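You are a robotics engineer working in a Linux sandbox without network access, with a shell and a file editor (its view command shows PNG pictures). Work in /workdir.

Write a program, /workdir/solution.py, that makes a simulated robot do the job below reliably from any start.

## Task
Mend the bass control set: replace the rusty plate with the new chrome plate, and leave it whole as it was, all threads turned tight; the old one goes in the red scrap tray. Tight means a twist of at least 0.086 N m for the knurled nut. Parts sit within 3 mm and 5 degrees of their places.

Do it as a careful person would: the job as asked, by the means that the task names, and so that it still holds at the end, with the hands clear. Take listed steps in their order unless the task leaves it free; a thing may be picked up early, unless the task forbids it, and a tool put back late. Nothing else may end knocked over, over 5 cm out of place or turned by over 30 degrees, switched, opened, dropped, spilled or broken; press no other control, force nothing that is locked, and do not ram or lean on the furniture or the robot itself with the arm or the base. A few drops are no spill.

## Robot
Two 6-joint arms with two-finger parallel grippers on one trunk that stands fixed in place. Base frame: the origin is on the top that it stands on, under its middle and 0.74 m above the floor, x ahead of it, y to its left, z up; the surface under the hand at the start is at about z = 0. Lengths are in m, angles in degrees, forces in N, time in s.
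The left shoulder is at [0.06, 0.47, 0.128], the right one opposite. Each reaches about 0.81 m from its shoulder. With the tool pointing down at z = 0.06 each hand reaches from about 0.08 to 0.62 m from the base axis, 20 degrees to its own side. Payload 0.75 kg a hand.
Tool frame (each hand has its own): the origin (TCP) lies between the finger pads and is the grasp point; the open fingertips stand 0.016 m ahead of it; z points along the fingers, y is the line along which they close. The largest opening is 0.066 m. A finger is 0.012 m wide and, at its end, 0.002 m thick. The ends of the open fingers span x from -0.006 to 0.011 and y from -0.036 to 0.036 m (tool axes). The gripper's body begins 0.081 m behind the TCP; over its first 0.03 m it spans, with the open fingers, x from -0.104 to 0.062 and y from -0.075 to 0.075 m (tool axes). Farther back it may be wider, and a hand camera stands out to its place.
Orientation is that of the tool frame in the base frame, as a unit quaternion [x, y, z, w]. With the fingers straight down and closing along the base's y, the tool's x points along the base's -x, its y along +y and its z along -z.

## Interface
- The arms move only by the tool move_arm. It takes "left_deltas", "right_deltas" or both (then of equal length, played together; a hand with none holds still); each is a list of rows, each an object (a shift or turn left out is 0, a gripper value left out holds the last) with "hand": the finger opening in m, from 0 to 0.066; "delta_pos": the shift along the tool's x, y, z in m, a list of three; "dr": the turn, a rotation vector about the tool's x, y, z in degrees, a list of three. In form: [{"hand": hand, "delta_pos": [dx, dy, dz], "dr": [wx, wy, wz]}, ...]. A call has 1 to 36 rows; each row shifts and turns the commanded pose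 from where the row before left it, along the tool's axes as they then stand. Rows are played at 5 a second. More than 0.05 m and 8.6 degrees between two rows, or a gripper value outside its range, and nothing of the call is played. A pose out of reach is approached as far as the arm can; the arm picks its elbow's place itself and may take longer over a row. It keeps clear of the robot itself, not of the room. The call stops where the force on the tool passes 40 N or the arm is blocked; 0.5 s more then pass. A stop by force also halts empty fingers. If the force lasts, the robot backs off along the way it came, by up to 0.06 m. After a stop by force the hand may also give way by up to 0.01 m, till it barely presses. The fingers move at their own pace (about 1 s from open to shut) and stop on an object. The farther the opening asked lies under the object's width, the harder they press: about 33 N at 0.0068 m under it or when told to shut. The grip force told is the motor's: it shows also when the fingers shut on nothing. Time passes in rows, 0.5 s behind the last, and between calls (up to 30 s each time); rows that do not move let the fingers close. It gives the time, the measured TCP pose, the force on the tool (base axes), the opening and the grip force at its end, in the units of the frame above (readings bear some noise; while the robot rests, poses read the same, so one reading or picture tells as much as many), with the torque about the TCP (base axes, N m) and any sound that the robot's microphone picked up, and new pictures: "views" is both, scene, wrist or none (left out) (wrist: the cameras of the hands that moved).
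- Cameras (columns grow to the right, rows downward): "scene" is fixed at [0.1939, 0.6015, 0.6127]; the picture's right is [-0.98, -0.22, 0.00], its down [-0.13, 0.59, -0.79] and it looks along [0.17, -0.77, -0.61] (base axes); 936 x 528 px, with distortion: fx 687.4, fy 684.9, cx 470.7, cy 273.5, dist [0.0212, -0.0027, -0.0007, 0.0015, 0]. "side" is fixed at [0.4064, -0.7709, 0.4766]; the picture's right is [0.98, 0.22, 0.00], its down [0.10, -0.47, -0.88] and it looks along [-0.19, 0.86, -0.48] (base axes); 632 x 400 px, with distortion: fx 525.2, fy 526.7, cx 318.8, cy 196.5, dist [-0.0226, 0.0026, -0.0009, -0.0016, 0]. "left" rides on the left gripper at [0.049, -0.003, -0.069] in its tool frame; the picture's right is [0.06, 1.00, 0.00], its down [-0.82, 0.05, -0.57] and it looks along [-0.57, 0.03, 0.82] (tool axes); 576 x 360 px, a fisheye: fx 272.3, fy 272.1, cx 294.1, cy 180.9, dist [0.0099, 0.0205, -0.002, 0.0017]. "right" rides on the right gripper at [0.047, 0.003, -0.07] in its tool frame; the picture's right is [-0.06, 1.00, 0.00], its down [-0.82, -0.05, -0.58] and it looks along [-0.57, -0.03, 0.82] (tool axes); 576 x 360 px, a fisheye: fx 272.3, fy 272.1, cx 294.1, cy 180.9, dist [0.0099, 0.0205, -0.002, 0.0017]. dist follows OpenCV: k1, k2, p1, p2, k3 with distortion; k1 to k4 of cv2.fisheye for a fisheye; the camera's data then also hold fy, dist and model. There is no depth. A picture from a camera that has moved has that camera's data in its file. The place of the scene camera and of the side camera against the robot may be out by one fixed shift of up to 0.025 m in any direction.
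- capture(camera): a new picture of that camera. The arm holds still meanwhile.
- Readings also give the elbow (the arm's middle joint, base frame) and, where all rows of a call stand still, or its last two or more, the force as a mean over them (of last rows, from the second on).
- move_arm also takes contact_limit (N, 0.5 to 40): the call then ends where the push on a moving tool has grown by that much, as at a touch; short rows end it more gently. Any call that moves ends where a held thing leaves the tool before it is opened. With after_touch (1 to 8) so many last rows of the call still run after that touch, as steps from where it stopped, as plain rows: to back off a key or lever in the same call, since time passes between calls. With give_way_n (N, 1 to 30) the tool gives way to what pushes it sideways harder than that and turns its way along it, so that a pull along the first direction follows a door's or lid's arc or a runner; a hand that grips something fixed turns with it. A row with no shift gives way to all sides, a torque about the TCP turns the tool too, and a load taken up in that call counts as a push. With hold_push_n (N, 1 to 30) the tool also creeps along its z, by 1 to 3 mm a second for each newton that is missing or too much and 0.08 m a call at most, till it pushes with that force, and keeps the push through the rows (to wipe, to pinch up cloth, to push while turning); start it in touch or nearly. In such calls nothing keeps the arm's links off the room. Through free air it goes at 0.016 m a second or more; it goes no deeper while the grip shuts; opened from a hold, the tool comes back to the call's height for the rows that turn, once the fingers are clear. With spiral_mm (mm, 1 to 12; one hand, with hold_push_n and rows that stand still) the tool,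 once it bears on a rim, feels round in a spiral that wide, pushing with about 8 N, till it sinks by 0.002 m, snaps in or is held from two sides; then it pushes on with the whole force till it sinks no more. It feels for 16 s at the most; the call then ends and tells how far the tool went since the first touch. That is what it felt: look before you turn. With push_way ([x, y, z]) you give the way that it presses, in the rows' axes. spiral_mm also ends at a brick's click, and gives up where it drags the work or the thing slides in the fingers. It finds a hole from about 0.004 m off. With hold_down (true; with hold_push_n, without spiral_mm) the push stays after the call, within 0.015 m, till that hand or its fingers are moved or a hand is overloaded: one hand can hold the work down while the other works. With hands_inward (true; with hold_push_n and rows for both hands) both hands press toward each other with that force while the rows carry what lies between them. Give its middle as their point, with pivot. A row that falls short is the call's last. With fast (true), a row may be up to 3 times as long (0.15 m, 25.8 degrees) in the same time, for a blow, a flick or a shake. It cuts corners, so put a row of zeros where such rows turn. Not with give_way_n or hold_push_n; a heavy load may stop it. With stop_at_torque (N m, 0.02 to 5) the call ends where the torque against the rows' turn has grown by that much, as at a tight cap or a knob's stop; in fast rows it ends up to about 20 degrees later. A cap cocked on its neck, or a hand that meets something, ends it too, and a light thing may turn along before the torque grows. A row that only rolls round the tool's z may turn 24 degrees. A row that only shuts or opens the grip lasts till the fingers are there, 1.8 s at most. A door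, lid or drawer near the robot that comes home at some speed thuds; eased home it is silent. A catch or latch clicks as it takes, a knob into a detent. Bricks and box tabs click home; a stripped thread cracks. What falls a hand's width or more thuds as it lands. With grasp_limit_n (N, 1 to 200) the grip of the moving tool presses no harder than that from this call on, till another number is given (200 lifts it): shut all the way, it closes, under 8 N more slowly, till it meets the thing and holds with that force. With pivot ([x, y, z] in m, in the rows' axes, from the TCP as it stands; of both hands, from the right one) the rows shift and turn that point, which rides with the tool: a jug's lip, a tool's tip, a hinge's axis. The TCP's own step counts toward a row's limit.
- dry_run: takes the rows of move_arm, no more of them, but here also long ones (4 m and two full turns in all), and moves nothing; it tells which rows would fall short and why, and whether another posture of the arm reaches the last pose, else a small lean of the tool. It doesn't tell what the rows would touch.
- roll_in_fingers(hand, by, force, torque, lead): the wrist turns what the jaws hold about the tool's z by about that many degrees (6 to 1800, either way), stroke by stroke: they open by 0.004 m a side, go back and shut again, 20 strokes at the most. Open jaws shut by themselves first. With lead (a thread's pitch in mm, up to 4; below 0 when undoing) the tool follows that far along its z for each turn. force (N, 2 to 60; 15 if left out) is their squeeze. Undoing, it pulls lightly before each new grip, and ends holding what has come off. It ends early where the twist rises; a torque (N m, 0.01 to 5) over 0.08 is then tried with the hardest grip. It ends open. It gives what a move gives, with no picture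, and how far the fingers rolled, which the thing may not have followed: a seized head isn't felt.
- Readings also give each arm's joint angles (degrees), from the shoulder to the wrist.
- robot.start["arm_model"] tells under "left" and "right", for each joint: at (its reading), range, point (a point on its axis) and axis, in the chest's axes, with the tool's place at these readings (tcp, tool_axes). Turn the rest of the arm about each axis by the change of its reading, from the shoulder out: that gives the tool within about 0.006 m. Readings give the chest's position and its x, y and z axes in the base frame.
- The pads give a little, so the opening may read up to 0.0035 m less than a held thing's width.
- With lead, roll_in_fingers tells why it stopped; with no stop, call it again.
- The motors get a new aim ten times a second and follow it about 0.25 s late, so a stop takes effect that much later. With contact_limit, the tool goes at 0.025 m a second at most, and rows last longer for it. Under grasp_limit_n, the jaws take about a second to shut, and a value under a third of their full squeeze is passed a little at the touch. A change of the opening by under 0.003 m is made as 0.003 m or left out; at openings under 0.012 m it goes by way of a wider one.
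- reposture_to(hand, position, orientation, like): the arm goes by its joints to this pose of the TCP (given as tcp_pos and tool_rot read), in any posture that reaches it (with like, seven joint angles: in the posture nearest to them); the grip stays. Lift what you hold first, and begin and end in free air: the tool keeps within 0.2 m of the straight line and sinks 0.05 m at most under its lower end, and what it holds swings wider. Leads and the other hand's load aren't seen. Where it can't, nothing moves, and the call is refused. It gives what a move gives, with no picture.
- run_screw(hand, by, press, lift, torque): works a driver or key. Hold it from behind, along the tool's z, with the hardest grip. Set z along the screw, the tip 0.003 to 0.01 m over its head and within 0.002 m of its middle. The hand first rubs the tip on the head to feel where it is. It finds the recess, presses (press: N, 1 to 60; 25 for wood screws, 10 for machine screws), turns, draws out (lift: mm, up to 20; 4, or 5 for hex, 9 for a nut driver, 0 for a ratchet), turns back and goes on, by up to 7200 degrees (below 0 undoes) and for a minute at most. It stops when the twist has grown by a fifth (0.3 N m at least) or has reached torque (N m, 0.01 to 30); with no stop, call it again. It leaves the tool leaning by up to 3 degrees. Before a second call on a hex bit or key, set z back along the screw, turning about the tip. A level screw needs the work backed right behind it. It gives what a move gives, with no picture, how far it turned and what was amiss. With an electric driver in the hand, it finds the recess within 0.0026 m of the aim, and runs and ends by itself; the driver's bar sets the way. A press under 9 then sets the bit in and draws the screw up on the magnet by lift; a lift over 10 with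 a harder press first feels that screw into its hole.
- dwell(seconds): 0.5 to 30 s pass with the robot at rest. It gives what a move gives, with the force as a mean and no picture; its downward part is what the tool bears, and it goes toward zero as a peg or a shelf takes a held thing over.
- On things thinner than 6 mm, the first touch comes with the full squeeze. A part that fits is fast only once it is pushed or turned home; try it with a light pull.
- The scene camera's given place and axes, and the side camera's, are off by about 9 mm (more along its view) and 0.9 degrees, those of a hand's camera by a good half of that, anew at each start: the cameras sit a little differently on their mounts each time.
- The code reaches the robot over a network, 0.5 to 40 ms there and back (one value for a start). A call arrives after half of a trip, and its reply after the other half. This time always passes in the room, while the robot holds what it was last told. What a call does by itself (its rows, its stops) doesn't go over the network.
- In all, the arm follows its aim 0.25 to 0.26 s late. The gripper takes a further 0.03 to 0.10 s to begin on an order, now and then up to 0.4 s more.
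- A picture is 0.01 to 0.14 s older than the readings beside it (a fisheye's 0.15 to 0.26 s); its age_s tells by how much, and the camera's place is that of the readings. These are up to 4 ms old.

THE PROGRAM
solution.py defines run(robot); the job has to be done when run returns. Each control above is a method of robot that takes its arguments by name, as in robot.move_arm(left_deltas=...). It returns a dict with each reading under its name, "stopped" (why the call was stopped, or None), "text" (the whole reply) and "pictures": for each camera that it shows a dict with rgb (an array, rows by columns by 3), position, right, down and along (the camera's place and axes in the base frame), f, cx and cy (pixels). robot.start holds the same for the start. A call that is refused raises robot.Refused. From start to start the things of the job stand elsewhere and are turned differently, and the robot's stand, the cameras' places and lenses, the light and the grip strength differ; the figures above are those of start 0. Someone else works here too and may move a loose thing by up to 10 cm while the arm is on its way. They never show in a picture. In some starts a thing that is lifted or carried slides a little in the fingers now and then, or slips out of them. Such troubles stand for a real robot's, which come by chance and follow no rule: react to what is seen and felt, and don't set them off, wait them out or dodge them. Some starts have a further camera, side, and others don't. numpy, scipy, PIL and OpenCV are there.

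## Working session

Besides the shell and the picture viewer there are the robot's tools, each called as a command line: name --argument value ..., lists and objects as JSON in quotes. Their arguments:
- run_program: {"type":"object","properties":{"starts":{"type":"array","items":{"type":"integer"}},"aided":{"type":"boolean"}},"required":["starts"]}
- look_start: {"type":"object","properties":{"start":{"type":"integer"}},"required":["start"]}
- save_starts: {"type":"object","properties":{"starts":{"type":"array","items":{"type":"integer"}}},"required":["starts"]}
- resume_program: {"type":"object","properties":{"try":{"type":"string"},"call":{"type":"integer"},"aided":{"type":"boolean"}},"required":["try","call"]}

Start 0 reads:
time: 0.0
left_tcp_pos: [0.2721, 0.0969, 0.2784]
left_tool_rot: [0.003, 1.0, 0.01, -0.005]
left_wrist_force: [0.8, 0.1, -0.7]
left_torque: [0.03, 0.02, 0.01]
left_gripper_width: 0.0661
left_grasp_force: 0.1
left_joint angles: [60.4, 17.1, 0.0, 57.3, 0.0, 106.9, 60.1]
left_elbow: [0.131, 0.344, 0.3971]
right_tcp_pos: [0.3035, -0.1801, 0.2609]
right_tool_rot: [-0.004, 1.0, -0.006, -0.007]
right_wrist_force: [-0.4, -0.1, 0.1]
right_torque: [0.0, -0.01, 0.01]
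right_gripper_width: 0.0661
right_grasp_force: 0.0
right_joint angles: [49.9, 4.8, 0.0, 77.8, 0.2, 98.4, 49.5]
right_elbow: [0.1149, -0.405, 0.422]
chest position: [0.0002, 0.0002, 0.128]
chest axes: [[1.0, 0.0004, 0.0], [-0.0004, 1.0, 0.0], [0.0, 0.0, 1.0]]
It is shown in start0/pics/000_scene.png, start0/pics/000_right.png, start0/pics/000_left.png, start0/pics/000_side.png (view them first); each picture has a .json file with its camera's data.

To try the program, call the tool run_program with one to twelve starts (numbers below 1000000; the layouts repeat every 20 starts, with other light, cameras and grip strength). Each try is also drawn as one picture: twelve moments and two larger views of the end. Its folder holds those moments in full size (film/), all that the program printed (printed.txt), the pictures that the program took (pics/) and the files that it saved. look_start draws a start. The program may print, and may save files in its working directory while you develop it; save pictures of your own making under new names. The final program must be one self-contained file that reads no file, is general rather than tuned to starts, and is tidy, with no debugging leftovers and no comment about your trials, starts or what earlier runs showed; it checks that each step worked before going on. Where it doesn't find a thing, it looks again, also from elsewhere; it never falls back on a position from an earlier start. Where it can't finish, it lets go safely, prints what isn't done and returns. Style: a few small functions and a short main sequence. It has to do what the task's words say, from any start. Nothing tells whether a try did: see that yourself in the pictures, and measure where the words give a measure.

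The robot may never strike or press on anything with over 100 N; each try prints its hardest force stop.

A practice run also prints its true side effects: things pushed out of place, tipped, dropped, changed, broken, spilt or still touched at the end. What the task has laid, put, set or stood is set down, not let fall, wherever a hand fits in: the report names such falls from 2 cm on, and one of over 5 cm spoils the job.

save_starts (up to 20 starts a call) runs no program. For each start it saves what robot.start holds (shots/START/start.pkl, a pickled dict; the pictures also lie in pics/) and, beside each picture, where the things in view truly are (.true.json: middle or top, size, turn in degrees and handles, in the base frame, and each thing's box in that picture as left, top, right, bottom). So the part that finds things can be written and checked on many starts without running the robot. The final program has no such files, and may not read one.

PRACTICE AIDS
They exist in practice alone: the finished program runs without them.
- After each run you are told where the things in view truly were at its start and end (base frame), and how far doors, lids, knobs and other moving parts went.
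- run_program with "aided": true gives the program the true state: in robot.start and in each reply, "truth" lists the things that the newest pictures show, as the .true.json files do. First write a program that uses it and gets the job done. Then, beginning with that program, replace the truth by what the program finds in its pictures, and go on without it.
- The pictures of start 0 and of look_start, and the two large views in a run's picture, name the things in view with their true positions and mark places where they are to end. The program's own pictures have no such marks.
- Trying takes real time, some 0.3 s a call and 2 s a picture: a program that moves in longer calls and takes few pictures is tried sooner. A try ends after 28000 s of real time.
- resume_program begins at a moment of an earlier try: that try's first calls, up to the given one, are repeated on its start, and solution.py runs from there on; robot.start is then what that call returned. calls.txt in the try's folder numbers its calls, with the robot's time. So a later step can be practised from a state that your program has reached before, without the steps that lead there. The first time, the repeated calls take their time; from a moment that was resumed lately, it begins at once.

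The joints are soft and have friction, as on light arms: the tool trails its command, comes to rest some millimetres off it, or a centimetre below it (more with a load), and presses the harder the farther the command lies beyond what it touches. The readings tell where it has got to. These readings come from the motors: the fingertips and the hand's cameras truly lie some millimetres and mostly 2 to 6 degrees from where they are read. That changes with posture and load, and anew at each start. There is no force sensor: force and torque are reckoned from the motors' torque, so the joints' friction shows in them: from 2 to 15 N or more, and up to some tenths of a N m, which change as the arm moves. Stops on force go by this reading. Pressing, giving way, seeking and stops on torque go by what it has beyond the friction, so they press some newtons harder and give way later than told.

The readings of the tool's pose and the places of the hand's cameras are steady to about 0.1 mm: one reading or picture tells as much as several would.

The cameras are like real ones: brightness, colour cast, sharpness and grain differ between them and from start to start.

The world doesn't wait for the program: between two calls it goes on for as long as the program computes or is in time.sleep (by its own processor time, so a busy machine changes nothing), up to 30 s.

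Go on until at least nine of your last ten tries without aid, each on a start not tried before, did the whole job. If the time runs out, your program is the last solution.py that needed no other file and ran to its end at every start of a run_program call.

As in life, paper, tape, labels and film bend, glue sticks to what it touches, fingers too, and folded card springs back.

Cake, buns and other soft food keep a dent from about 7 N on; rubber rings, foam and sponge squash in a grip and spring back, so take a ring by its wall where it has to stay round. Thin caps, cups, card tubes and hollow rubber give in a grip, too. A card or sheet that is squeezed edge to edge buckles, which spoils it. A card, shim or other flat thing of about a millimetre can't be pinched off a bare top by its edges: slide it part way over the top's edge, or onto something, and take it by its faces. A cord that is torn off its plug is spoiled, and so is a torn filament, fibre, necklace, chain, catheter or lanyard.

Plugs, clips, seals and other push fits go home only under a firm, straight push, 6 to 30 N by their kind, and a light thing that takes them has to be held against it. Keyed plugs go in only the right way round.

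```bash
cd /workdir; ls -laR . | head -50; for f in start0/pics/*.json; do echo $f; cat $f; echo; done; nproc; free -g; python3 -V
```

```text
.:
total 16
drwxr-xr-x  4 agent agent 4096 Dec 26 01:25 .
drwxr-xr-x 22 root  root  4096 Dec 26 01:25 ..
drwxr-xr-x  2 agent agent 4096 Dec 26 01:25 pics
drwxr-xr-x  3 agent agent 4096 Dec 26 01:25 start0

./pics:
total 8
drwxr-xr-x 2 agent agent 4096 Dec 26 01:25 .
drwxr-xr-x 4 agent agent 4096 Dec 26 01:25 ..

./start0:
total 12
drwxr-xr-x 3 agent agent 4096 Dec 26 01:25 .
drwxr-xr-x 4 agent agent 4096 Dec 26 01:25 ..
drwxr-xr-x 2 agent agent 4096 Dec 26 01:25 pics

./start0/pics:
total 1616
drwxr-xr-x 2 agent agent   4096 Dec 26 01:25 .
drwxr-xr-x 3 agent agent   4096 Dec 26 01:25 ..
-rw-r--r-- 1 agent agent    273 Jan  1  1970 000_left.json
-rw-r--r-- 1 agent agent 295437 Jan  1  1970 000_left.png
-rw-r--r-- 1 agent agent    274 Jan  1  1970 000_right.json
-rw-r--r-- 1 agent agent 306790 Jan  1  1970 000_right.png
-rw-r--r-- 1 agent agent    277 Jan  1  1970 000_scene.json
-rw-r--r-- 1 agent agent 673588 Jan  1  1970 000_scene.png
-rw-r--r-- 1 agent agent    278 Jan  1  1970 000_side.json
-rw-r--r-- 1 agent agent 347489 Jan  1  1970 000_side.png
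start0/pics/000_left.json
{"position": [0.2233, 0.0923, 0.3482], "right": [-0.0567, 0.9982, 0.0196], "down": [0.8222, 0.0356, 0.5681], "along": [0.5664, 0.0484, -0.8228], "f": 272.3, "cx": 294.1, "cy": 180.9, "fy": 272.1, "dist": [0.0099, 0.0205, -0.002, 0.0017], "model": "fisheye", "age_s": 0.221}
start0/pics/000_right.json
{"position": [0.2572, -0.177, 0.3314], "right": [0.0512, 0.9986, -0.0122], "down": [0.8239, -0.0353, 0.5658], "along": [0.5646, -0.039, -0.8245], "f": 272.3, "cx": 294.1, "cy": 180.9, "fy": 272.1, "dist": [0.0099, 0.0205, -0.002, 0.0017], "model": "fisheye", "age_s": 0.202}
start0/pics/000_scene.json
{"position": [0.1939, 0.6015, 0.6127], "right": [-0.9757, -0.2189, 0.0], "down": [-0.1334, 0.5947, -0.7928], "along": [0.1735, -0.7736, -0.6095], "f": 687.4, "cx": 470.7, "cy": 273.5, "fy": 684.9, "dist": [0.0212, -0.0027, -0.0007, 0.0015, 0], "model": "radial", "age_s": 0.03}
start0/pics/000_side.json
{"position": [0.4064, -0.7709, 0.4766], "right": [0.9765, 0.2155, 0.0], "down": [0.1027, -0.4655, -0.8791], "along": [-0.1894, 0.8584, -0.4767], "f": 525.2, "cx": 318.8, "cy": 196.5, "fy": 526.7, "dist": [-0.0226, 0.0026, -0.0009, -0.0016, 0], "model": "radial", "age_s": 0.022}
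2
               total        used        free      shared  buff/cache   available
Mem:               3           0           3           0           0           3
Swap:              0           0           0
Python 3.13.15
```

View /workdir/start0/pics/000_scene.png

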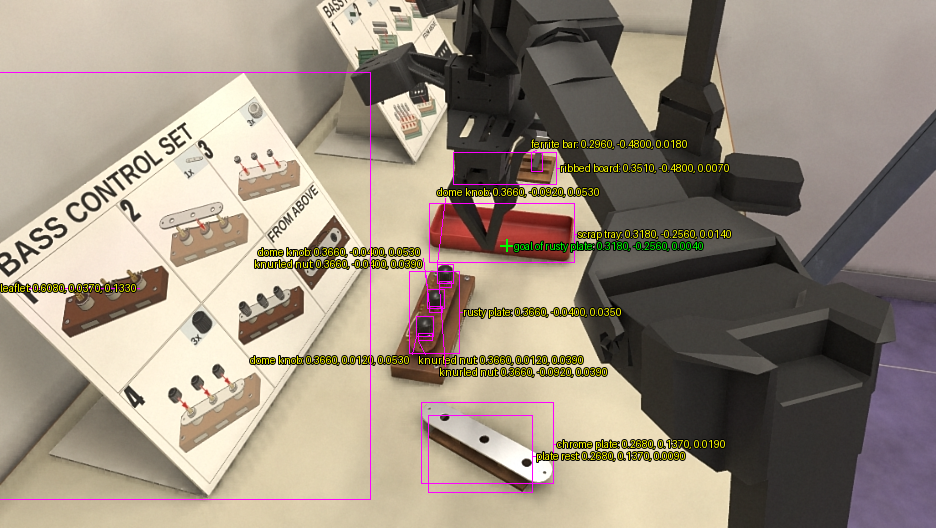

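View /workdir/start0/pics/000_right.png

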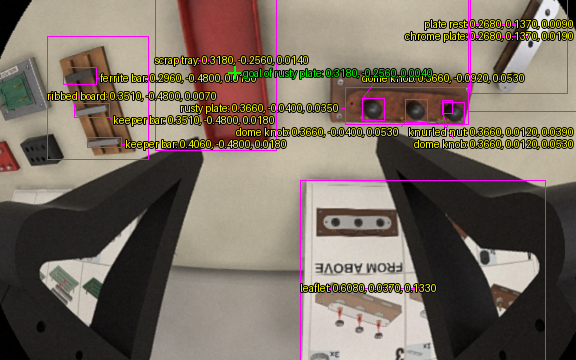

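View /workdir/start0/pics/000_left.png

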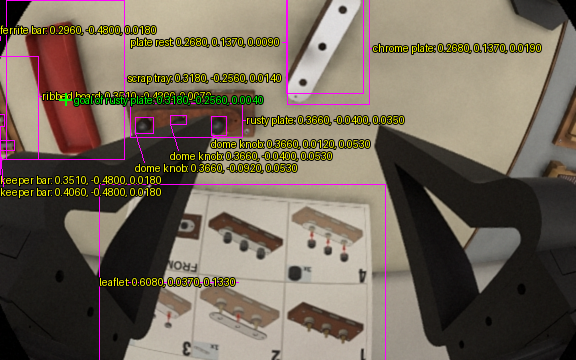

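View /workdir/start0/pics/000_side.png

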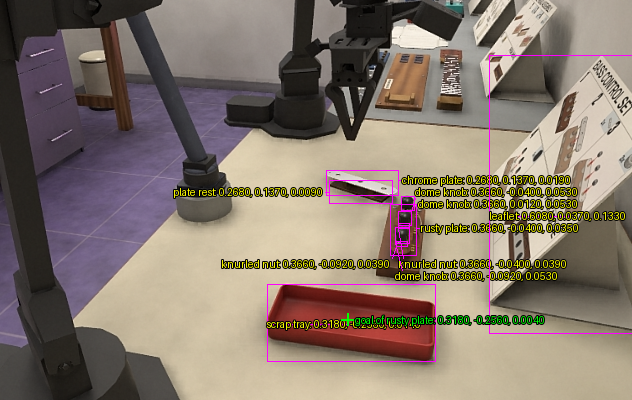

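save_starts --starts '[0,1,2,3,4,5,6,7,8,9,10,11,12,13,14,15,16,17,18,19]'

```text
shots/0: start.pkl, pics/000_scene.true.json, pics/000_right.true.json, pics/000_left.true.json, pics/000_side.true.json
shots/1: start.pkl, pics/000_scene.true.json, pics/000_right.true.json, pics/000_left.true.json, pics/000_side.true.json
shots/2: start.pkl, pics/000_scene.true.json, pics/000_right.true.json, pics/000_left.true.json, pics/000_side.true.json
shots/3: start.pkl, pics/000_scene.true.json, pics/000_right.true.json, pics/000_left.true.json, pics/000_side.true.json
shots/4: start.pkl, pics/000_scene.true.json, pics/000_right.true.json, pics/000_left.true.json, pics/000_side.true.json
shots/5: start.pkl, pics/000_scene.true.json, pics/000_right.true.json, pics/000_left.true.json, pics/000_side.true.json
shots/6: start.pkl, pics/000_scene.true.json, pics/000_right.true.json, pics/000_left.true.json, pics/000_side.true.json
shots/7: start.pkl, pics/000_scene.true.json, pics/000_right.true.json, pics/000_left.true.json, pics/000_side.true.json
shots/8: start.pkl, pics/000_scene.true.json, pics/000_right.true.json, pics/000_left.true.json, pics/000_side.true.json
shots/9: start.pkl, pics/000_scene.true.json, pics/000_right.true.json, pics/000_left.true.json, pics/000_side.true.json
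shots/10: start.pkl, pics/000_scene.true.json, pics/000_right.true.json, pics/000_left.true.json, pics/000_side.true.json
shots/11: start.pkl, pics/000_scene.true.json, pics/000_right.true.json, pics/000_left.true.json, pics/000_side.true.json
shots/12: start.pkl, pics/000_scene.true.json, pics/000_right.true.json, pics/000_left.true.json, pics/000_side.true.json
shots/13: start.pkl, pics/000_scene.true.json, pics/000_right.true.json, pics/000_left.true.json, pics/000_side.true.json
shots/14: start.pkl, pics/000_scene.true.json, pics/000_right.true.json, pics/000_left.true.json, pics/000_side.true.json
shots/15: start.pkl, pics/000_scene.true.json, pics/000_right.true.json, pics/000_left.true.json, pics/000_side.true.json
shots/16: start.pkl, pics/000_scene.true.json, pics/000_right.true.json, pics/000_left.true.json, pics/000_side.true.json
shots/17: start.pkl, pics/000_scene.true.json, pics/000_right.true.json, pics/000_left.true.json, pics/000_side.true.json
shots/18: start.pkl, pics/000_scene.true.json, pics/000_right.true.json, pics/000_left.true.json, pics/000_side.true.json
shots/19: start.pkl, pics/000_scene.true.json, pics/000_right.true.json, pics/000_left.true.json, pics/000_side.true.json
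```

```bash
cd /workdir; ls shots/0 shots/0/pics; cat shots/0/pics/000_scene.true.json; echo; python3 -c "
import pickle, pprint
s=pickle.load(open('shots/0/start.pkl','rb'))
for k,v in s.items():
    if k=='pictures':
        for c,p in v.items():
            print(c,{a:(b if a!='rgb' else b.shape) for a,b in p.items()})
    else: print(k, v)
"; pip list 2>/dev/null
```

```text
shots/0:
pics
start.pkl

shots/0/pics:
000_left.json
000_left.png
000_left.true.json
000_right.json
000_right.png
000_right.true.json
000_scene.json
000_scene.png
000_scene.true.json
000_side.json
000_side.png
000_side.true.json
{"time_s": 0.0, "things": [{"name": "chrome plate", "centre": [0.268, 0.137, 0.019], "size": [0.16, 0.032, 0.002], "yaw": -23.0, "tilt": 0, "foot_top_z": [0.018, 0.02], "box": [421, 402, 553, 483]}, {"name": "knurled nut", "centre": [0.366, 0.012, 0.039], "size": [0.017, 0.017, 0.006], "yaw": -90.0, "tilt": 0, "foot_top_z": [0.036, 0.042], "box": [418, 333, 432, 340]}, {"name": "dome knob", "centre": [0.366, 0.012, 0.053], "size": [0.02, 0.02, 0.018], "yaw": -90.0, "tilt": 0, "foot_top_z": [0.044, 0.062], "box": [416, 316, 433, 336]}, {"name": "knurled nut", "centre": [0.366, -0.04, 0.039], "size": [0.017, 0.017, 0.006], "yaw": -90.0, "tilt": 0, "foot_top_z": [0.036, 0.042], "box": [429, 306, 442, 312]}, {"name": "dome knob", "centre": [0.366, -0.04, 0.053], "size": [0.02, 0.02, 0.018], "yaw": -90.0, "tilt": 0, "foot_top_z": [0.044, 0.062], "box": [427, 289, 444, 308]}, {"name": "knurled nut", "centre": [0.366, -0.092, 0.039], "size": [0.017, 0.017, 0.006], "yaw": -90.0, "tilt": 0, "foot_top_z": [0.036, 0.042], "box": [439, 281, 451, 287]}, {"name": "dome knob", "centre": [0.366, -0.092, 0.053], "size": [0.02, 0.02, 0.018], "yaw": -90.0, "tilt": 0, "foot_top_z": [0.044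, 0.062], "box": [437, 264, 453, 283]}, {"name": "rusty plate", "centre": [0.366, -0.04, 0.035], "size": [0.16, 0.032, 0.002], "yaw": -90.0, "tilt": 0, "foot_top_z": [0.034, 0.036], "box": [409, 271, 459, 353]}, {"name": "red scrap tray", "top": [0.318, -0.256, 0.004], "size": [0.076, 0.2], "yaw": -88.0}, {"name": "scrap tray", "centre": [0.318, -0.256, 0.014], "size": [0.085, 0.21, 0.028], "yaw": -88.0, "tilt": 0, "foot_top_z": [0.0, 0.028], "box": [429, 203, 574, 262]}, {"name": "plate rest", "centre": [0.268, 0.137, 0.009], "size": [0.04, 0.12, 0.018], "yaw": -113.0, "tilt": 0, "foot_top_z": [0.0, 0.018], "box": [428, 415, 532, 492]}, {"name": "leaflet", "centre": [0.608, 0.037, 0.133], "size": [0.42, 0.193, 0.265], "yaw": -94.0, "tilt": 0, "foot_top_z": [0.0, 0.265], "box": [-21, 72, 370, 499]}, {"name": "ferrite bar", "centre": [0.296, -0.48, 0.018], "size": [0.056, 0.011, 0.007], "yaw": -90.0, "tilt": 0, "foot_top_z": [0.014, 0.021], "box": [531, 152, 542, 171]}, {"name": "keeper bar", "centre": [0.351, -0.48, 0.018], "size": [0.066, 0.009, 0.007], "yaw": -90.0, "tilt": 0, "foot_top_z": [0.014, 0.021]}, {"name": "ribbed board", "centre": [0.351, -0.48, 0.007], "size": [0.09, 0.17, 0.014], "yaw": -90.0, "tilt": 0, "foot_top_z": [0.0, 0.014], "box": [453, 152, 556, 184]}, {"name": "keeper bar", "centre": [0.406, -0.48, 0.018], "size": [0.066, 0.009, 0.007], "yaw": -90.0, "tilt": 0, "foot_top_z": [0.014, 0.021]}]}
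stopped None
text time: 0.0
left_tcp_pos: [0.2721, 0.0969, 0.2784]
left_tool_rot: [0.003, 1.0, 0.01, -0.005]
left_wrist_force: [0.8, 0.1, -0.7]
left_torque: [0.03, 0.02, 0.01]
left_gripper_width: 0.0661
left_grasp_force: 0.1
left_joint angles: [60.4, 17.1, 0.0, 57.3, 0.0, 106.9, 60.1]
left_elbow: [0.131, 0.344, 0.3971]
right_tcp_pos: [0.3035, -0.1801, 0.2609]
right_tool_rot: [-0.004, 1.0, -0.006, -0.007]
right_wrist_force: [-0.4, -0.1, 0.1]
right_torque: [0.0, -0.01, 0.01]
right_gripper_width: 0.0661
right_grasp_force: 0.0
right_joint angles: [49.9, 4.8, 0.0, 77.8, 0.2, 98.4, 49.5]
right_elbow: [0.1149, -0.405, 0.422]
chest position: [0.0002, 0.0002, 0.128]
chest axes: [[1.0, 0.0004, 0.0], [-0.0004, 1.0, 0.0], [0.0, 0.0, 1.0]]
time 0.0
left_tcp_pos [0.2721, 0.0969, 0.2784]
left_tool_rot [0.003, 1.0, 0.01, -0.005]
left_wrist_force [0.8, 0.1, -0.7]
left_torque [0.03, 0.02, 0.01]
left_gripper_width 0.0661
left_grasp_force 0.1
left_joint angles [60.4, 17.1, 0.0, 57.3, 0.0, 106.9, 60.1]
left_elbow [0.131, 0.344, 0.3971]
right_tcp_pos [0.3035, -0.1801, 0.2609]
right_tool_rot [-0.004, 1.0, -0.006, -0.007]
right_wrist_force [-0.4, -0.1, 0.1]
right_torque [0.0, -0.01, 0.01]
right_gripper_width 0.0661
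right_grasp_force 0.0
right_joint angles [49.9, 4.8, 0.0, 77.8, 0.2, 98.4, 49.5]
right_elbow [0.1149, -0.405, 0.422]
chest position [0.0002, 0.0002, 0.128]
chest axes [[1.0, 0.0004, 0.0], [-0.0004, 1.0, 0.0], [0.0, 0.0, 1.0]]
scene {'position': array([0.1939, 0.6015, 0.6127]), 'right': array([-0.9757, -0.2189,  0.    ]), 'down': array([-0.1334,  0.5947, -0.7928]), 'along': array([ 0.1735, -0.7736, -0.6095]), 'f': 687.4, 'cx': 470.7, 'cy': 273.5, 'fy': 684.9, 'dist': array([ 0.0212, -0.0027, -0.0007,  0.0015,  0.    ]), 'model': 'radial', 'age_s': 0.03, 'rgb': (528, 936, 3)}
right {'position': array([ 0.2572, -0.177 ,  0.3314]), 'right': array([ 0.0512,  0.9986, -0.0122]), 'down': array([ 0.8239, -0.0353,  0.5658]), 'along': array([ 0.5646, -0.039 , -0.8245]), 'f': 272.3, 'cx': 294.1, 'cy': 180.9, 'fy': 272.1, 'dist': array([ 0.0099,  0.0205, -0.002 ,  0.0017]), 'model': 'fisheye', 'age_s': 0.202, 'rgb': (360, 576, 3)}
left {'position': array([0.2233, 0.0923, 0.3482]), 'right': array([-0.0567,  0.9982,  0.0196]), 'down': array([0.8222, 0.0356, 0.5681]), 'along': array([ 0.5664,  0.0484, -0.8228]), 'f': 272.3, 'cx': 294.1, 'cy': 180.9, 'fy': 272.1, 'dist': array([ 0.0099,  0.0205, -0.002 ,  0.0017]), 'model': 'fisheye', 'age_s': 0.221, 'rgb': (360, 576, 3)}
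side {'position': array([ 0.4064, -0.7709,  0.4766]), 'right': array([0.9765, 0.2155, 0.    ]), 'down': array([ 0.1027, -0.4655, -0.8791]), 'along': array([-0.1894,  0.8584, -0.4767]), 'f': 525.2, 'cx': 318.8, 'cy': 196.5, 'fy': 526.7, 'dist': array([-0.0226,  0.0026, -0.0009, -0.0016,  0.    ]), 'model': 'radial', 'age_s': 0.022, 'rgb': (400, 632, 3)}
arm_model {'left': {'at': [60.38, 17.05, 0.0, 57.34, 0.05, 106.88, 60.05], 'range': [[-175.0, 175.0], [-104.0, 70.0], [0.0, 0.0], [2.0, 178.0], [-175.0, 175.0], [-105.0, 126.0], [-175.0, 175.0]], 'point': [[0.06, 0.47, -0.048], [0.06, 0.47, 0.0], [0.06, 0.47, 0.0], [0.1316, 0.344, 0.2694], [0.2268, 0.1766, 0.3232], [0.2744, 0.0928, 0.3501], [0.2732, 0.0948, 0.2454]], 'axis': [[0.0, 0.0, -1.0], [0.8693, 0.4943, 0.0], [0.0, 0.0, 0.0], [0.8693, 0.4943, 0.0], [-0.4761, 0.8373, -0.269], [0.8694, 0.4941, -0.0008], [0.0118, -0.019, 0.9998]], 'slides': [False, False, False, False, False, False, False], 'tcp': [0.2722, 0.0966, 0.1504], 'tool_axes': [[-0.9999, 0.0051, 0.0111], [0.0053, 0.9998, 0.019], [-0.011, 0.019, -0.9998]]}, 'right': {'at': [49.87, 4.79, 0.0, 77.82, 0.2, 98.44, 49.48], 'range': [[-175.0, 175.0], [-104.0, 70.0], [0.0, 0.0], [2.0, 178.0], [-175.0, 175.0], [-105.0, 126.0], [-175.0, 175.0]], 'point': [[0.06, -0.47, -0.048], [0.06, -0.47, 0.0], [0.06, -0.47, 0.0], [0.1144, -0.4055, 0.294], [0.2422, -0.2538, 0.3198], [0.3061, -0.178, 0.3326], [0.3046, -0.1793, 0.2279]], 'axis': [[0.0, 0.0, 1.0], [-0.7646, 0.6445, 0.0], [0.0, 0.0, 0.0], [-0.7646, 0.6445, 0.0], [0.6392, 0.7582, 0.1287], [-0.7649, 0.6442, 0.0035], [-0.0144, -0.0117, -0.9998]], 'slides': [False, False, False, False, False, False, False], 'tcp': [0.3033, -0.1804, 0.1329], 'tool_axes': [[-0.9999, -0.0064, 0.0137], [-0.0065, 0.9999, -0.0116], [-0.0136, -0.0117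, -0.9998]]}}
```

View /workdir/shots/0/pics/000_scene.png

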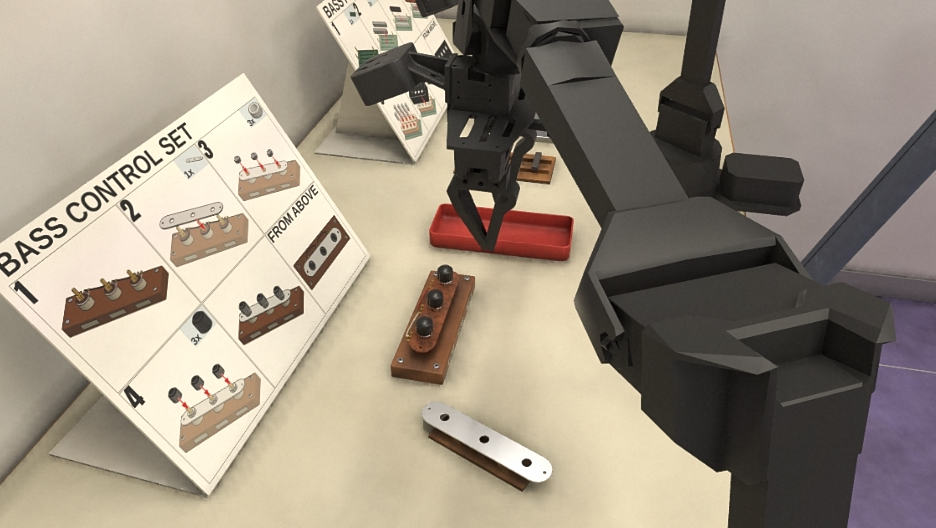

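```bash
cd /workdir; cat > t_list.py <<'E'
import json,pickle,glob
for s in range(20):
    st=pickle.load(open(f'shots/{s}/start.pkl','rb'))
    T={}
    for f in glob.glob(f'shots/{s}/pics/*.true.json'):
        for t in json.load(open(f))['things']:
            T[(t['name'],tuple(t.get('centre',t.get('top'))))]=t
    print('==',s,list(st['pictures']),st['left_tcp_pos'],st['right_tcp_pos'],st['pictures']['scene']['position'],st['pictures']['scene']['rgb'].shape)
    for k,t in sorted(T.items()):
        print('   ',t['name'],t.get('centre',t.get('top')),t['size'],t['yaw'])
E
python3 t_list.py | grep -v -E "knurled|red scrap" | awk 'BEGIN{ORS=""} /^==/{print "\n"} {gsub(/ +/," "); print $0 ";"}' | cut -c1-1100
python3 -c "
from PIL import Image
ims=[Image.open(f'shots/{s}/pics/000_scene.png').resize((468,264)) for s in range(20)]
W=Image.new('RGB',(468*4,264*5))
for i,m in enumerate(ims): W.paste(m,((i%4)*468,(i//4)*264))
W.save('pics/all_scene.png')
"
```

```text
== 0 ['scene', 'right', 'left', 'side'] [0.2721, 0.0969, 0.2784] [0.3035, -0.1801, 0.2609] [0.1939 0.6015 0.6127] (528, 936, 3); chrome plate [0.268, 0.137, 0.019] [0.16, 0.032, 0.002] -23.0; dome knob [0.366, -0.092, 0.053] [0.02, 0.02, 0.018] -90.0; dome knob [0.366, -0.04, 0.053] [0.02, 0.02, 0.018] -90.0; dome knob [0.366, 0.012, 0.053] [0.02, 0.02, 0.018] -90.0; ferrite bar [0.296, -0.48, 0.018] [0.056, 0.011, 0.007] -90.0; keeper bar [0.351, -0.48, 0.018] [0.066, 0.009, 0.007] -90.0; keeper bar [0.406, -0.48, 0.018] [0.066, 0.009, 0.007] -90.0; leaflet [0.608, 0.037, 0.133] [0.42, 0.193, 0.265] -94.0; plate rest [0.268, 0.137, 0.009] [0.04, 0.12, 0.018] -113.0; ribbed board [0.351, -0.48, 0.007] [0.09, 0.17, 0.014] -90.0; rusty plate [0.366, -0.04, 0.035] [0.16, 0.032, 0.002] -90.0; scrap tray [0.318, -0.256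, 0.014] [0.085, 0.21, 0.028] -88.0;
== 1 ['scene', 'right', 'left', 'side'] [0.304, 0.1811, 0.2663] [0.2814, -0.0602, 0.279] [-0.2112 0.3879 0.6645] (528, 936, 3); chrome plate [0.405, 0.202, 0.019] [0.16, 0.032, 0.002] 32.0; dome knob [0.316, -0.042, 0.053] [0.02, 0.02, 0.018] -90.0; dome knob [0.316, 0.01, 0.053] [0.02, 0.02, 0.018] -90.0; dome knob [0.316, 0.062, 0.053] [0.02, 0.02, 0.018] -90.0; ferrite bar [0.246, -0.43, 0.018] [0.056, 0.011, 0.007] -90.0; keeper bar [0.301, -0.43, 0.018] [0.066, 0.009, 0.007] -90.0; leaflet [0.492, -0.111, 0.133] [0.42, 0.193, 0.265] -82.0; plate rest [0.405, 0.202, 0.009] [0.04, 0.12, 0.018] -58.0; rusty plate [0.316, 0.01, 0.035] [0.16, 0.032, 0.002] -90.0; scrap tray [0.223, -0.042, 0.014] [0.085, 0.21, 0.028] 5.0;
== 2 ['scene', 'right', 'left', 'side'] [0.3129, 0.1652, 0.2299] [0.3428, -0.0784, 0.2521] [-0.128 0.4332 0.6626] (528, 936, 3); chrome plate [0.242, 0.136, 0.019] [0.16, 0.032, 0.002] -10.0; dome knob [0.366, 0.008, 0.053] [0.02, 0.02, 0.018] -90.0; dome knob [0.366, 0.06, 0.053] [0.02, 0.02, 0.018] -90.0; dome knob [0.366, 0.112, 0.053] [0.02, 0.02, 0.018] -90.0; ferrite bar [0.296, -0.38, 0.018] [0.056, 0.011, 0.007] -90.0; keeper bar [0.351, -0.38, 0.018] [0.066, 0.009, 0.007] -90.0; keeper bar [0.406, -0.38, 0.018] [0.066, 0.009, 0.007] -90.0; leaflet [0.588, 0.034, 0.133] [0.42, 0.193, 0.265] -89.0; plate rest [0.242, 0.136, 0.009] [0.04, 0.12, 0.018] -100.0; ribbed board [0.351, -0.38, 0.007] [0.09, 0.17, 0.014] -90.0; rusty plate [0.366, 0.06, 0.035] [0.16, 0.032, 0.002] -90.0; scrap tray [0.34, -0.152, 0.014] [0.085, 0.21, 0.028] -96.0;
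== 3 ['scene', 'right', 'left', 'side'] [0.3251, 0.1387, 0.2293] [0.337, -0.1001, 0.2286] [ 0.2537 -0.66 0.6438] (528, 936, 3); chrome plate [0.34, 0.235, 0.019] [0.16, 0.032, 0.002] -22.0; dome knob [0.316, -0.042, 0.053] [0.02, 0.02, 0.018] -90.0; dome knob [0.316, 0.01, 0.053] [0.02, 0.02, 0.018] -90.0; dome knob [0.316, 0.062, 0.053] [0.02, 0.02, 0.018] -90.0; ferrite bar [0.246, -0.43, 0.018] [0.056, 0.011, 0.007] -90.0; keeper bar [0.301, -0.43, 0.018] [0.066, 0.009, 0.007] -90.0; keeper bar [0.356, -0.43, 0.018] [0.066, 0.009, 0.007] -90.0; leaflet [0.562, 0.09, 0.133] [0.42, 0.193, 0.265] -93.0; plate rest [0.34, 0.235, 0.009] [0.04, 0.12, 0.018] -112.0; ribbed board [0.301, -0.43, 0.007] [0.09, 0.17, 0.014] -90.0; rusty plate [0.316, 0.01, 0.035] [0.16, 0.032, 0.002] -90.0; scrap tray [0.362, -0.218, 0.014] [0.085, 0.21, 0.028] -111.0;
== 4 ['scene', 'right', 'left', 'side'] [0.3514, 0.227, 0.2305] [0.3481, -0.0485, 0.2278] [0.2957 0.7213 0.6085] (528, 936, 3); chrome plate [0.296, 0.291, 0.019] [0.16, 0.032, 0.002] -29.0; dome knob [0.266, 0.008, 0.053] [0.02, 0.02, 0.018] -90.0; dome knob [0.266, 0.06, 0.053] [0.02, 0.02, 0.018] -90.0; dome knob [0.266, 0.112, 0.053] [0.02, 0.02, 0.018] -90.0; ferrite bar [0.196, -0.38, 0.018] [0.056, 0.011, 0.007] -90.0; keeper bar [0.251, -0.38, 0.018] [0.066, 0.009, 0.007] -90.0; keeper bar [0.306, -0.38, 0.018] [0.066, 0.009, 0.007] -90.0; leaflet [0.549, 0.128, 0.133] [0.42, 0.193, 0.265] -90.0; plate rest [0.296, 0.291, 0.009] [0.04, 0.12, 0.018] -119.0; ribbed board [0.251, -0.38, 0.007] [0.09, 0.17, 0.014] -90.0; rusty plate [0.266, 0.06, 0.035] [0.16, 0.032, 0.002] -90.0; scrap tray [0.298, -0.105, 0.014] [0.085, 0.21, 0.028] 82.0;
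== 5 ['scene', 'right', 'left', 'side'] [0.3509, 0.04, 0.2315] [0.3446, -0.2363, 0.2307] [-0.2558 0.3862 0.5628] (528, 936, 3); chrome plate [0.319, 0.135, 0.019] [0.16, 0.032, 0.002] -33.0; dome knob [0.266, -0.092, 0.053] [0.02, 0.02, 0.018] -90.0; dome knob [0.266, -0.04, 0.053] [0.02, 0.02, 0.018] -90.0; dome knob [0.266, 0.012, 0.053] [0.02, 0.02, 0.018] -90.0; ferrite bar [0.196, -0.48, 0.018] [0.056, 0.011, 0.007] -90.0; keeper bar [0.251, -0.48, 0.018] [0.066, 0.009, 0.007] -90.0; keeper bar [0.306, -0.48, 0.018] [0.066, 0.009, 0.007] -90.0; leaflet [0.529, -0.047, 0.133] [0.42, 0.193, 0.265] -86.0; plate rest [0.319, 0.135, 0.009] [0.04, 0.12, 0.018] -123.0; ribbed board [0.251, -0.48, 0.007] [0.09, 0.17, 0.014] -90.0; rusty plate [0.266, -0.04, 0.035] [0.16, 0.032, 0.002] -90.0; scrap tray [0.226, -0.277, 0.014] [0.085, 0.21, 0.028] -87.0;
== 6 ['scene', 'right', 'left', 'side'] [0.3421, 0.0866, 0.2284] [0.2858, -0.2092, 0.308] [ 0.0311 -0.7183 0.4066] (528, 936, 3); chrome plate [0.331, 0.147, 0.019] [0.16, 0.032, 0.002] -19.0; dome knob [0.316, -0.092, 0.053] [0.02, 0.02, 0.018] -90.0; dome knob [0.316, -0.04, 0.053] [0.02, 0.02, 0.018] -90.0; dome knob [0.316, 0.012, 0.053] [0.02, 0.02, 0.018] -90.0; ferrite bar [0.246, -0.48, 0.018] [0.056, 0.011, 0.007] -90.0; keeper bar [0.301, -0.48, 0.018] [0.066, 0.009, 0.007] -90.0; keeper bar [0.356, -0.48, 0.018] [0.066, 0.009, 0.007] -90.0; leaflet [0.598, -0.103, 0.133] [0.42, 0.193, 0.265] -91.0; plate rest [0.331, 0.147, 0.009] [0.04, 0.12, 0.018] -109.0; ribbed board [0.301, -0.48, 0.007] [0.09, 0.17, 0.014] -90.0; rusty plate [0.316, -0.04, 0.035] [0.16, 0.032, 0.002] -90.0; scrap tray [0.292, -0.256, 0.014] [0.085, 0.21, 0.028] -88.0;
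== 7 ['scene', 'right', 'left', 'side'] [0.2846, 0.2119, 0.3061] [0.287, -0.0164, 0.2281] [0.4985 0.6304 0.569 ] (528, 936, 3); chrome plate [0.222, 0.254, 0.019] [0.16, 0.032, 0.002] 7.0; dome knob [0.266, 0.008, 0.053] [0.02, 0.02, 0.018] -90.0; dome knob [0.266, 0.06, 0.053] [0.02, 0.02, 0.018] -90.0; dome knob [0.266, 0.112, 0.053] [0.02, 0.02, 0.018] -90.0; ferrite bar [0.196, -0.38, 0.018] [0.056, 0.011, 0.007] -90.0; keeper bar [0.251, -0.38, 0.018] [0.066, 0.009, 0.007] -90.0; keeper bar [0.306, -0.38, 0.018] [0.066, 0.009, 0.007] -90.0; leaflet [0.522, -0.043, 0.133] [0.42, 0.193, 0.265] -97.0; plate rest [0.222, 0.254, 0.009] [0.04, 0.12, 0.018] -83.0; ribbed board [0.251, -0.38, 0.007] [0.09, 0.17, 0.014] -90.0; rusty plate [0.266, 0.06, 0.035] [0.16, 0.032, 0.002] -90.0; scrap tray [0.156, -0.04, 0.014] [0.085, 0.21, 0.028] -166.0;
== 8 ['scene', 'right', 'left', 'side'] [0.318, 0.1543, 0.2299] [0.3346, -0.1082, 0.2291] [-0.2238 0.3823 0.5997] (528, 936, 3); chrome plate [0.244, 0.131, 0.019] [0.16, 0.032, 0.002] 15.0; dome knob [0.366, 0.008, 0.053] [0.02, 0.02, 0.018] -90.0; dome knob [0.366, 0.06, 0.053] [0.02, 0.02, 0.018] -90.0; dome knob [0.366, 0.112, 0.053] [0.02, 0.02, 0.018] -90.0; ferrite bar [0.296, -0.38, 0.018] [0.056, 0.011, 0.007] -90.0; keeper bar [0.351, -0.38, 0.018] [0.066, 0.009, 0.007] -90.0; keeper bar [0.406, -0.38, 0.018] [0.066, 0.009, 0.007] -90.0; leaflet [0.631, 0.032, 0.133] [0.42, 0.193, 0.265] -86.0; plate rest [0.244, 0.131, 0.009] [0.04, 0.12, 0.018] -75.0; ribbed board [0.351, -0.38, 0.007] [0.09, 0.17, 0.014] -90.0; rusty plate [0.366, 0.06, 0.035] [0.16, 0.032, 0.002] -90.0; scrap tray [0.282, -0.167, 0.014] [0.085, 0.21, 0.028] -58.0;
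== 9 ['scene', 'right', 'left', 'side'] [0.3355, 0.2501, 0.2658] [0.3309, -0.1207, 0.2671] [-0.2326 0.5223 0.4516] (528, 936, 3); chrome plate [0.267, 0.197, 0.019] [0.16, 0.032, 0.002] 3.0; dome knob [0.366, 0.008, 0.053] [0.02, 0.02, 0.018] -90.0; dome knob [0.366, 0.06, 0.053] [0.02, 0.02, 0.018] -90.0; dome knob [0.366, 0.112, 0.053] [0.02, 0.02, 0.018] -90.0; ferrite bar [0.296, -0.38, 0.018] [0.056, 0.011, 0.007] -90.0; keeper bar [0.351, -0.38, 0.018] [0.066, 0.009, 0.007] -90.0; keeper bar [0.406, -0.38, 0.018] [0.066, 0.009, 0.007] -90.0; leaflet [0.623, 0.011, 0.133] [0.42, 0.193, 0.265] -84.0; plate rest [0.267, 0.197, 0.009] [0.04, 0.12, 0.018] -87.0; ribbed board [0.351, -0.38, 0.007] [0.09, 0.17, 0.014] -90.0; rusty plate [0.366, 0.06, 0.035] [0.16, 0.032, 0.002] -90.0; scrap tray [0.255, -0.15, 0.014] [0.085, 0.21, 0.028] -95.0;
== 10 ['scene', 'right', 'left', 'side'] [0.3348, 0.1113, 0.2289] [0.3099, -0.1684, 0.2299] [ 0.1332 -0.6553 0.6101] (528, 936, 3); chrome plate [0.345, 0.151, 0.019] [0.16, 0.032, 0.002] -5.0; dome knob [0.366, -0.092, 0.053] [0.02, 0.02, 0.018] -90.0; dome knob [0.366, -0.04, 0.053] [0.02, 0.02, 0.018] -90.0; dome knob [0.366, 0.012, 0.053] [0.02, 0.02, 0.018] -90.0; ferrite bar [0.296, -0.48, 0.018] [0.056, 0.011, 0.007] -90.0; keeper bar [0.351, -0.48, 0.018] [0.066, 0.009, 0.007] -90.0; keeper bar [0.406, -0.48, 0.018] [0.066, 0.009, 0.007] -90.0; leaflet [0.609, 0.017, 0.133] [0.42, 0.193, 0.265] -84.0; plate rest [0.345, 0.151, 0.009] [0.04, 0.12, 0.018] -95.0; ribbed board [0.351, -0.48, 0.007] [0.09, 0.17, 0.014] -90.0; rusty plate [0.366, -0.04, 0.035] [0.16, 0.032, 0.002] -90.0; scrap tray [0.294, -0.248, 0.014] [0.085, 0.21, 0.028] -100.0;
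== 11 ['scene', 'right', 'left', 'side'] [0.3177, 0.1554, 0.2299] [0.3275, -0.1287, 0.2294] [0.5289 0.5975 0.5779] (528, 936, 3); chrome plate [0.228, 0.195, 0.019] [0.16, 0.032, 0.002] 38.0; dome knob [0.316, -0.042, 0.053] [0.02, 0.02, 0.018] -90.0; dome knob [0.316, 0.01, 0.053] [0.02, 0.02, 0.018] -90.0; dome knob [0.316, 0.062, 0.053] [0.02, 0.02, 0.018] -90.0; ferrite bar [0.246, -0.43, 0.018] [0.056, 0.011, 0.007] -90.0; keeper bar [0.301, -0.43, 0.018] [0.066, 0.009, 0.007] -90.0; keeper bar [0.356, -0.43, 0.018] [0.066, 0.009, 0.007] -90.0; leaflet [0.542, 0.091, 0.133] [0.42, 0.193, 0.265] -94.0; plate rest [0.228, 0.195, 0.009] [0.04, 0.12, 0.018] -52.0; ribbed board [0.301, -0.43, 0.007] [0.09, 0.17, 0.014] -90.0; rusty plate [0.316, 0.01, 0.035] [0.16, 0.032, 0.002] -90.0; scrap tray [0.306, -0.162, 0.014] [0.085, 0.21, 0.028] -81.0;
== 12 ['scene', 'right', 'left', 'side'] [0.3548, 0.312, 0.2863] [0.2876, -0.0047, 0.2282] [-0.2202 -0.3941 0.3361] (528, 936, 3); chrome plate [0.283, 0.27, 0.019] [0.16, 0.032, 0.002] 22.0; dome knob [0.366, 0.058, 0.053] [0.02, 0.02, 0.018] -90.0; dome knob [0.366, 0.11, 0.053] [0.02, 0.02, 0.018] -90.0; dome knob [0.366, 0.162, 0.053] [0.02, 0.02, 0.018] -90.0; ferrite bar [0.296, -0.33, 0.018] [0.056, 0.011, 0.007] -90.0; keeper bar [0.351, -0.33, 0.018] [0.066, 0.009, 0.007] -90.0; keeper bar [0.406, -0.33, 0.018] [0.066, 0.009, 0.007] -90.0; leaflet [0.636, 0.106, 0.133] [0.42, 0.193, 0.265] -90.0; plate rest [0.283, 0.27, 0.009] [0.04, 0.12, 0.018] -68.0; ribbed board [0.351, -0.33, 0.007] [0.09, 0.17, 0.014] -90.0; rusty plate [0.366, 0.11, 0.035] [0.16, 0.032, 0.002] -90.0; scrap tray [0.461, 0.08, 0.014] [0.085, 0.21, 0.028] 170.0;
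== 13 ['scene', 'right', 'left', 'side'] [0.3516, 0.2263, 0.2302] [0.3354, -0.1062, 0.2295] [0.1797 0.715 0.5679] (528, 936, 3); chrome plate [0.414, 0.293, 0.019] [0.16, 0.032, 0.002] 24.0; dome knob [0.366, 0.008, 0.053] [0.02, 0.02, 0.018] -90.0; dome knob [0.366, 0.06, 0.053] [0.02, 0.02, 0.018] -90.0; dome knob [0.366, 0.112, 0.053] [0.02, 0.02, 0.018] -90.0; ferrite bar [0.296, -0.38, 0.018] [0.056, 0.011, 0.007] -90.0; keeper bar [0.351, -0.38, 0.018] [0.066, 0.009, 0.007] -90.0; keeper bar [0.406, -0.38, 0.018] [0.066, 0.009, 0.007] -90.0; leaflet [0.632, 0.099, 0.133] [0.42, 0.193, 0.265] -91.0; plate rest [0.414, 0.293, 0.009] [0.04, 0.12, 0.018] -66.0; ribbed board [0.351, -0.38, 0.007] [0.09, 0.17, 0.014] -90.0; rusty plate [0.366, 0.06, 0.035] [0.16, 0.032, 0.002] -90.0; scrap tray [0.369, -0.138, 0.014] [0.085, 0.21, 0.028] -58.0;
== 14 ['scene', 'right', 'left', 'side'] [0.3382, 0.1013, 0.2288] [0.305, -0.1774, 0.2606] [-0.2738 -0.5367 0.6165] (528, 936, 3); chrome plate [0.129, 0.092, 0.019] [0.16, 0.032, 0.002] -15.0; dome knob [0.266, -0.042, 0.053] [0.02, 0.02, 0.018] -90.0; dome knob [0.266, 0.01, 0.053] [0.02, 0.02, 0.018] -90.0; dome knob [0.266, 0.062, 0.053] [0.02, 0.02, 0.018] -90.0; ferrite bar [0.196, -0.43, 0.018] [0.056, 0.011, 0.007] -90.0; keeper bar [0.251, -0.43, 0.018] [0.066, 0.009, 0.007] -90.0; keeper bar [0.306, -0.43, 0.018] [0.066, 0.009, 0.007] -90.0; leaflet [0.48, 0.091, 0.133] [0.42, 0.193, 0.265] -86.0; plate rest [0.129, 0.092, 0.009] [0.04, 0.12, 0.018] -105.0; ribbed board [0.251, -0.43, 0.007] [0.09, 0.17, 0.014] -90.0; rusty plate [0.266, 0.01, 0.035] [0.16, 0.032, 0.002] -90.0; scrap tray [0.295, -0.193, 0.014] [0.085, 0.21, 0.028] -94.0;
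== 15 ['scene', 'right', 'left', 'side'] [0.2795, 0.2185, 0.309] [0.3447, -0.069, 0.2284] [-0.2549 0.5832 0.3909] (528, 936, 3); chrome plate [0.31, 0.282, 0.019] [0.16, 0.032, 0.002] -35.0; dome knob [0.366, 0.008, 0.053] [0.02, 0.02, 0.018] -90.0; dome knob [0.366, 0.06, 0.053] [0.02, 0.02, 0.018] -90.0; dome knob [0.366, 0.112, 0.053] [0.02, 0.02, 0.018] -90.0; ferrite bar [0.296, -0.38, 0.018] [0.056, 0.011, 0.007] -90.0; keeper bar [0.351, -0.38, 0.018] [0.066, 0.009, 0.007] -90.0; keeper bar [0.406, -0.38, 0.018] [0.066, 0.009, 0.007] -90.0; leaflet [0.602, 0.089, 0.133] [0.42, 0.193, 0.265] -89.0; plate rest [0.31, 0.282, 0.009] [0.04, 0.12, 0.018] -125.0; ribbed board [0.351, -0.38, 0.007] [0.09, 0.17, 0.014] -90.0; rusty plate [0.366, 0.06, 0.035] [0.16, 0.032, 0.002] -90.0; scrap tray [0.339, -0.166, 0.014] [0.085, 0.21, 0.028] -90.0;
== 16 ['scene', 'right', 'left', 'side'] [0.3437, 0.0782, 0.2285] [0.3571, -0.2158, 0.23] [-0.3052 -0.5315 0.2912] (528, 936, 3); chrome plate [0.289, 0.198, 0.019] [0.16, 0.032, 0.002] 20.0; dome knob [0.316, -0.092, 0.053] [0.02, 0.02, 0.018] -90.0; dome knob [0.316, -0.04, 0.053] [0.02, 0.02, 0.018] -90.0; dome knob [0.316, 0.012, 0.053] [0.02, 0.02, 0.018] -90.0; ferrite bar [0.246, -0.48, 0.018] [0.056, 0.011, 0.007] -90.0; keeper bar [0.301, -0.48, 0.018] [0.066, 0.009, 0.007] -90.0; keeper bar [0.356, -0.48, 0.018] [0.066, 0.009, 0.007] -90.0; leaflet [0.589, 0.067, 0.133] [0.42, 0.193, 0.265] -91.0; plate rest [0.289, 0.198, 0.009] [0.04, 0.12, 0.018] -70.0; ribbed board [0.301, -0.48, 0.007] [0.09, 0.17, 0.014] -90.0; rusty plate [0.316, -0.04, 0.035] [0.16, 0.032, 0.002] -90.0; scrap tray [0.338, -0.219, 0.014] [0.085, 0.21, 0.028] -105.0;
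== 17 ['scene', 'right', 'left', 'side'] [0.316, 0.1604, 0.2811] [0.3349, -0.1089, 0.2294] [-0.1063 -0.4474 0.6938] (528, 936, 3); chrome plate [0.331, 0.16, 0.019] [0.16, 0.032, 0.002] 0.0; dome knob [0.316, -0.042, 0.053] [0.02, 0.02, 0.018] -90.0; dome knob [0.316, 0.01, 0.053] [0.02, 0.02, 0.018] -90.0; dome knob [0.316, 0.062, 0.053] [0.02, 0.02, 0.018] -90.0; ferrite bar [0.246, -0.43, 0.018] [0.056, 0.011, 0.007] -90.0; keeper bar [0.301, -0.43, 0.018] [0.066, 0.009, 0.007] -90.0; keeper bar [0.356, -0.43, 0.018] [0.066, 0.009, 0.007] -90.0; leaflet [0.581, -0.086, 0.133] [0.42, 0.193, 0.265] -95.0; plate rest [0.331, 0.16, 0.009] [0.04, 0.12, 0.018] -90.0; ribbed board [0.301, -0.43, 0.007] [0.09, 0.17, 0.014] -90.0; rusty plate [0.316, 0.01, 0.035] [0.16, 0.032, 0.002] -90.0; scrap tray [0.227, -0.177, 0.014] [0.085, 0.21, 0.028] -105.0;
== 18 ['scene', 'right', 'left', 'side'] [0.3578, 0.2154, 0.2303] [0.3348, -0.1065, 0.2292] [-0.1595 0.4198 0.6548] (528, 936, 3); chrome plate [0.378, 0.251, 0.019] [0.16, 0.032, 0.002] 19.0; dome knob [0.366, 0.008, 0.053] [0.02, 0.02, 0.018] -90.0; dome knob [0.366, 0.06, 0.053] [0.02, 0.02, 0.018] -90.0; dome knob [0.366, 0.112, 0.053] [0.02, 0.02, 0.018] -90.0; ferrite bar [0.296, -0.38, 0.018] [0.056, 0.011, 0.007] -90.0; keeper bar [0.351, -0.38, 0.018] [0.066, 0.009, 0.007] -90.0; keeper bar [0.406, -0.38, 0.018] [0.066, 0.009, 0.007] -90.0; leaflet [0.601, 0.04, 0.133] [0.42, 0.193, 0.265] -88.0; plate rest [0.378, 0.251, 0.009] [0.04, 0.12, 0.018] -71.0; ribbed board [0.351, -0.38, 0.007] [0.09, 0.17, 0.014] -90.0; rusty plate [0.366, 0.06, 0.035] [0.16, 0.032, 0.002] -90.0; scrap tray [0.299, -0.156, 0.014] [0.085, 0.21, 0.028] -62.0;
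== 19 ['scene', 'right', 'left', 'side'] [0.3626, 0.2077, 0.2298] [0.2734, -0.0896, 0.28] [-0.3467 0.3776 0.5857] (528, 936, 3); chrome plate [0.144, 0.181, 0.019] [0.16, 0.032, 0.002] 5.0; dome knob [0.266, -0.042, 0.053] [0.02, 0.02, 0.018] -90.0; dome knob [0.266, 0.01, 0.053] [0.02, 0.02, 0.018] -90.0; dome knob [0.266, 0.062, 0.053] [0.02, 0.02, 0.018] -90.0; ferrite bar [0.196, -0.43, 0.018] [0.056, 0.011, 0.007] -90.0; keeper bar [0.251, -0.43, 0.018] [0.066, 0.009, 0.007] -90.0; keeper bar [0.306, -0.43, 0.018] [0.066, 0.009, 0.007] -90.0; leaflet [0.48, 0.039, 0.133] [0.42, 0.193, 0.265] -84.0; plate rest [0.144, 0.181, 0.009] [0.04, 0.12, 0.018] -85.0; ribbed board [0.251, -0.43, 0.007] [0.09, 0.17, 0.014] -90.0; rusty plate [0.266, 0.01, 0.035] [0.16, 0.032, 0.002] -90.0; scrap tray [0.217, -0.156, 0.014] [0.085, 0.21, 0.028] -120.0;
```

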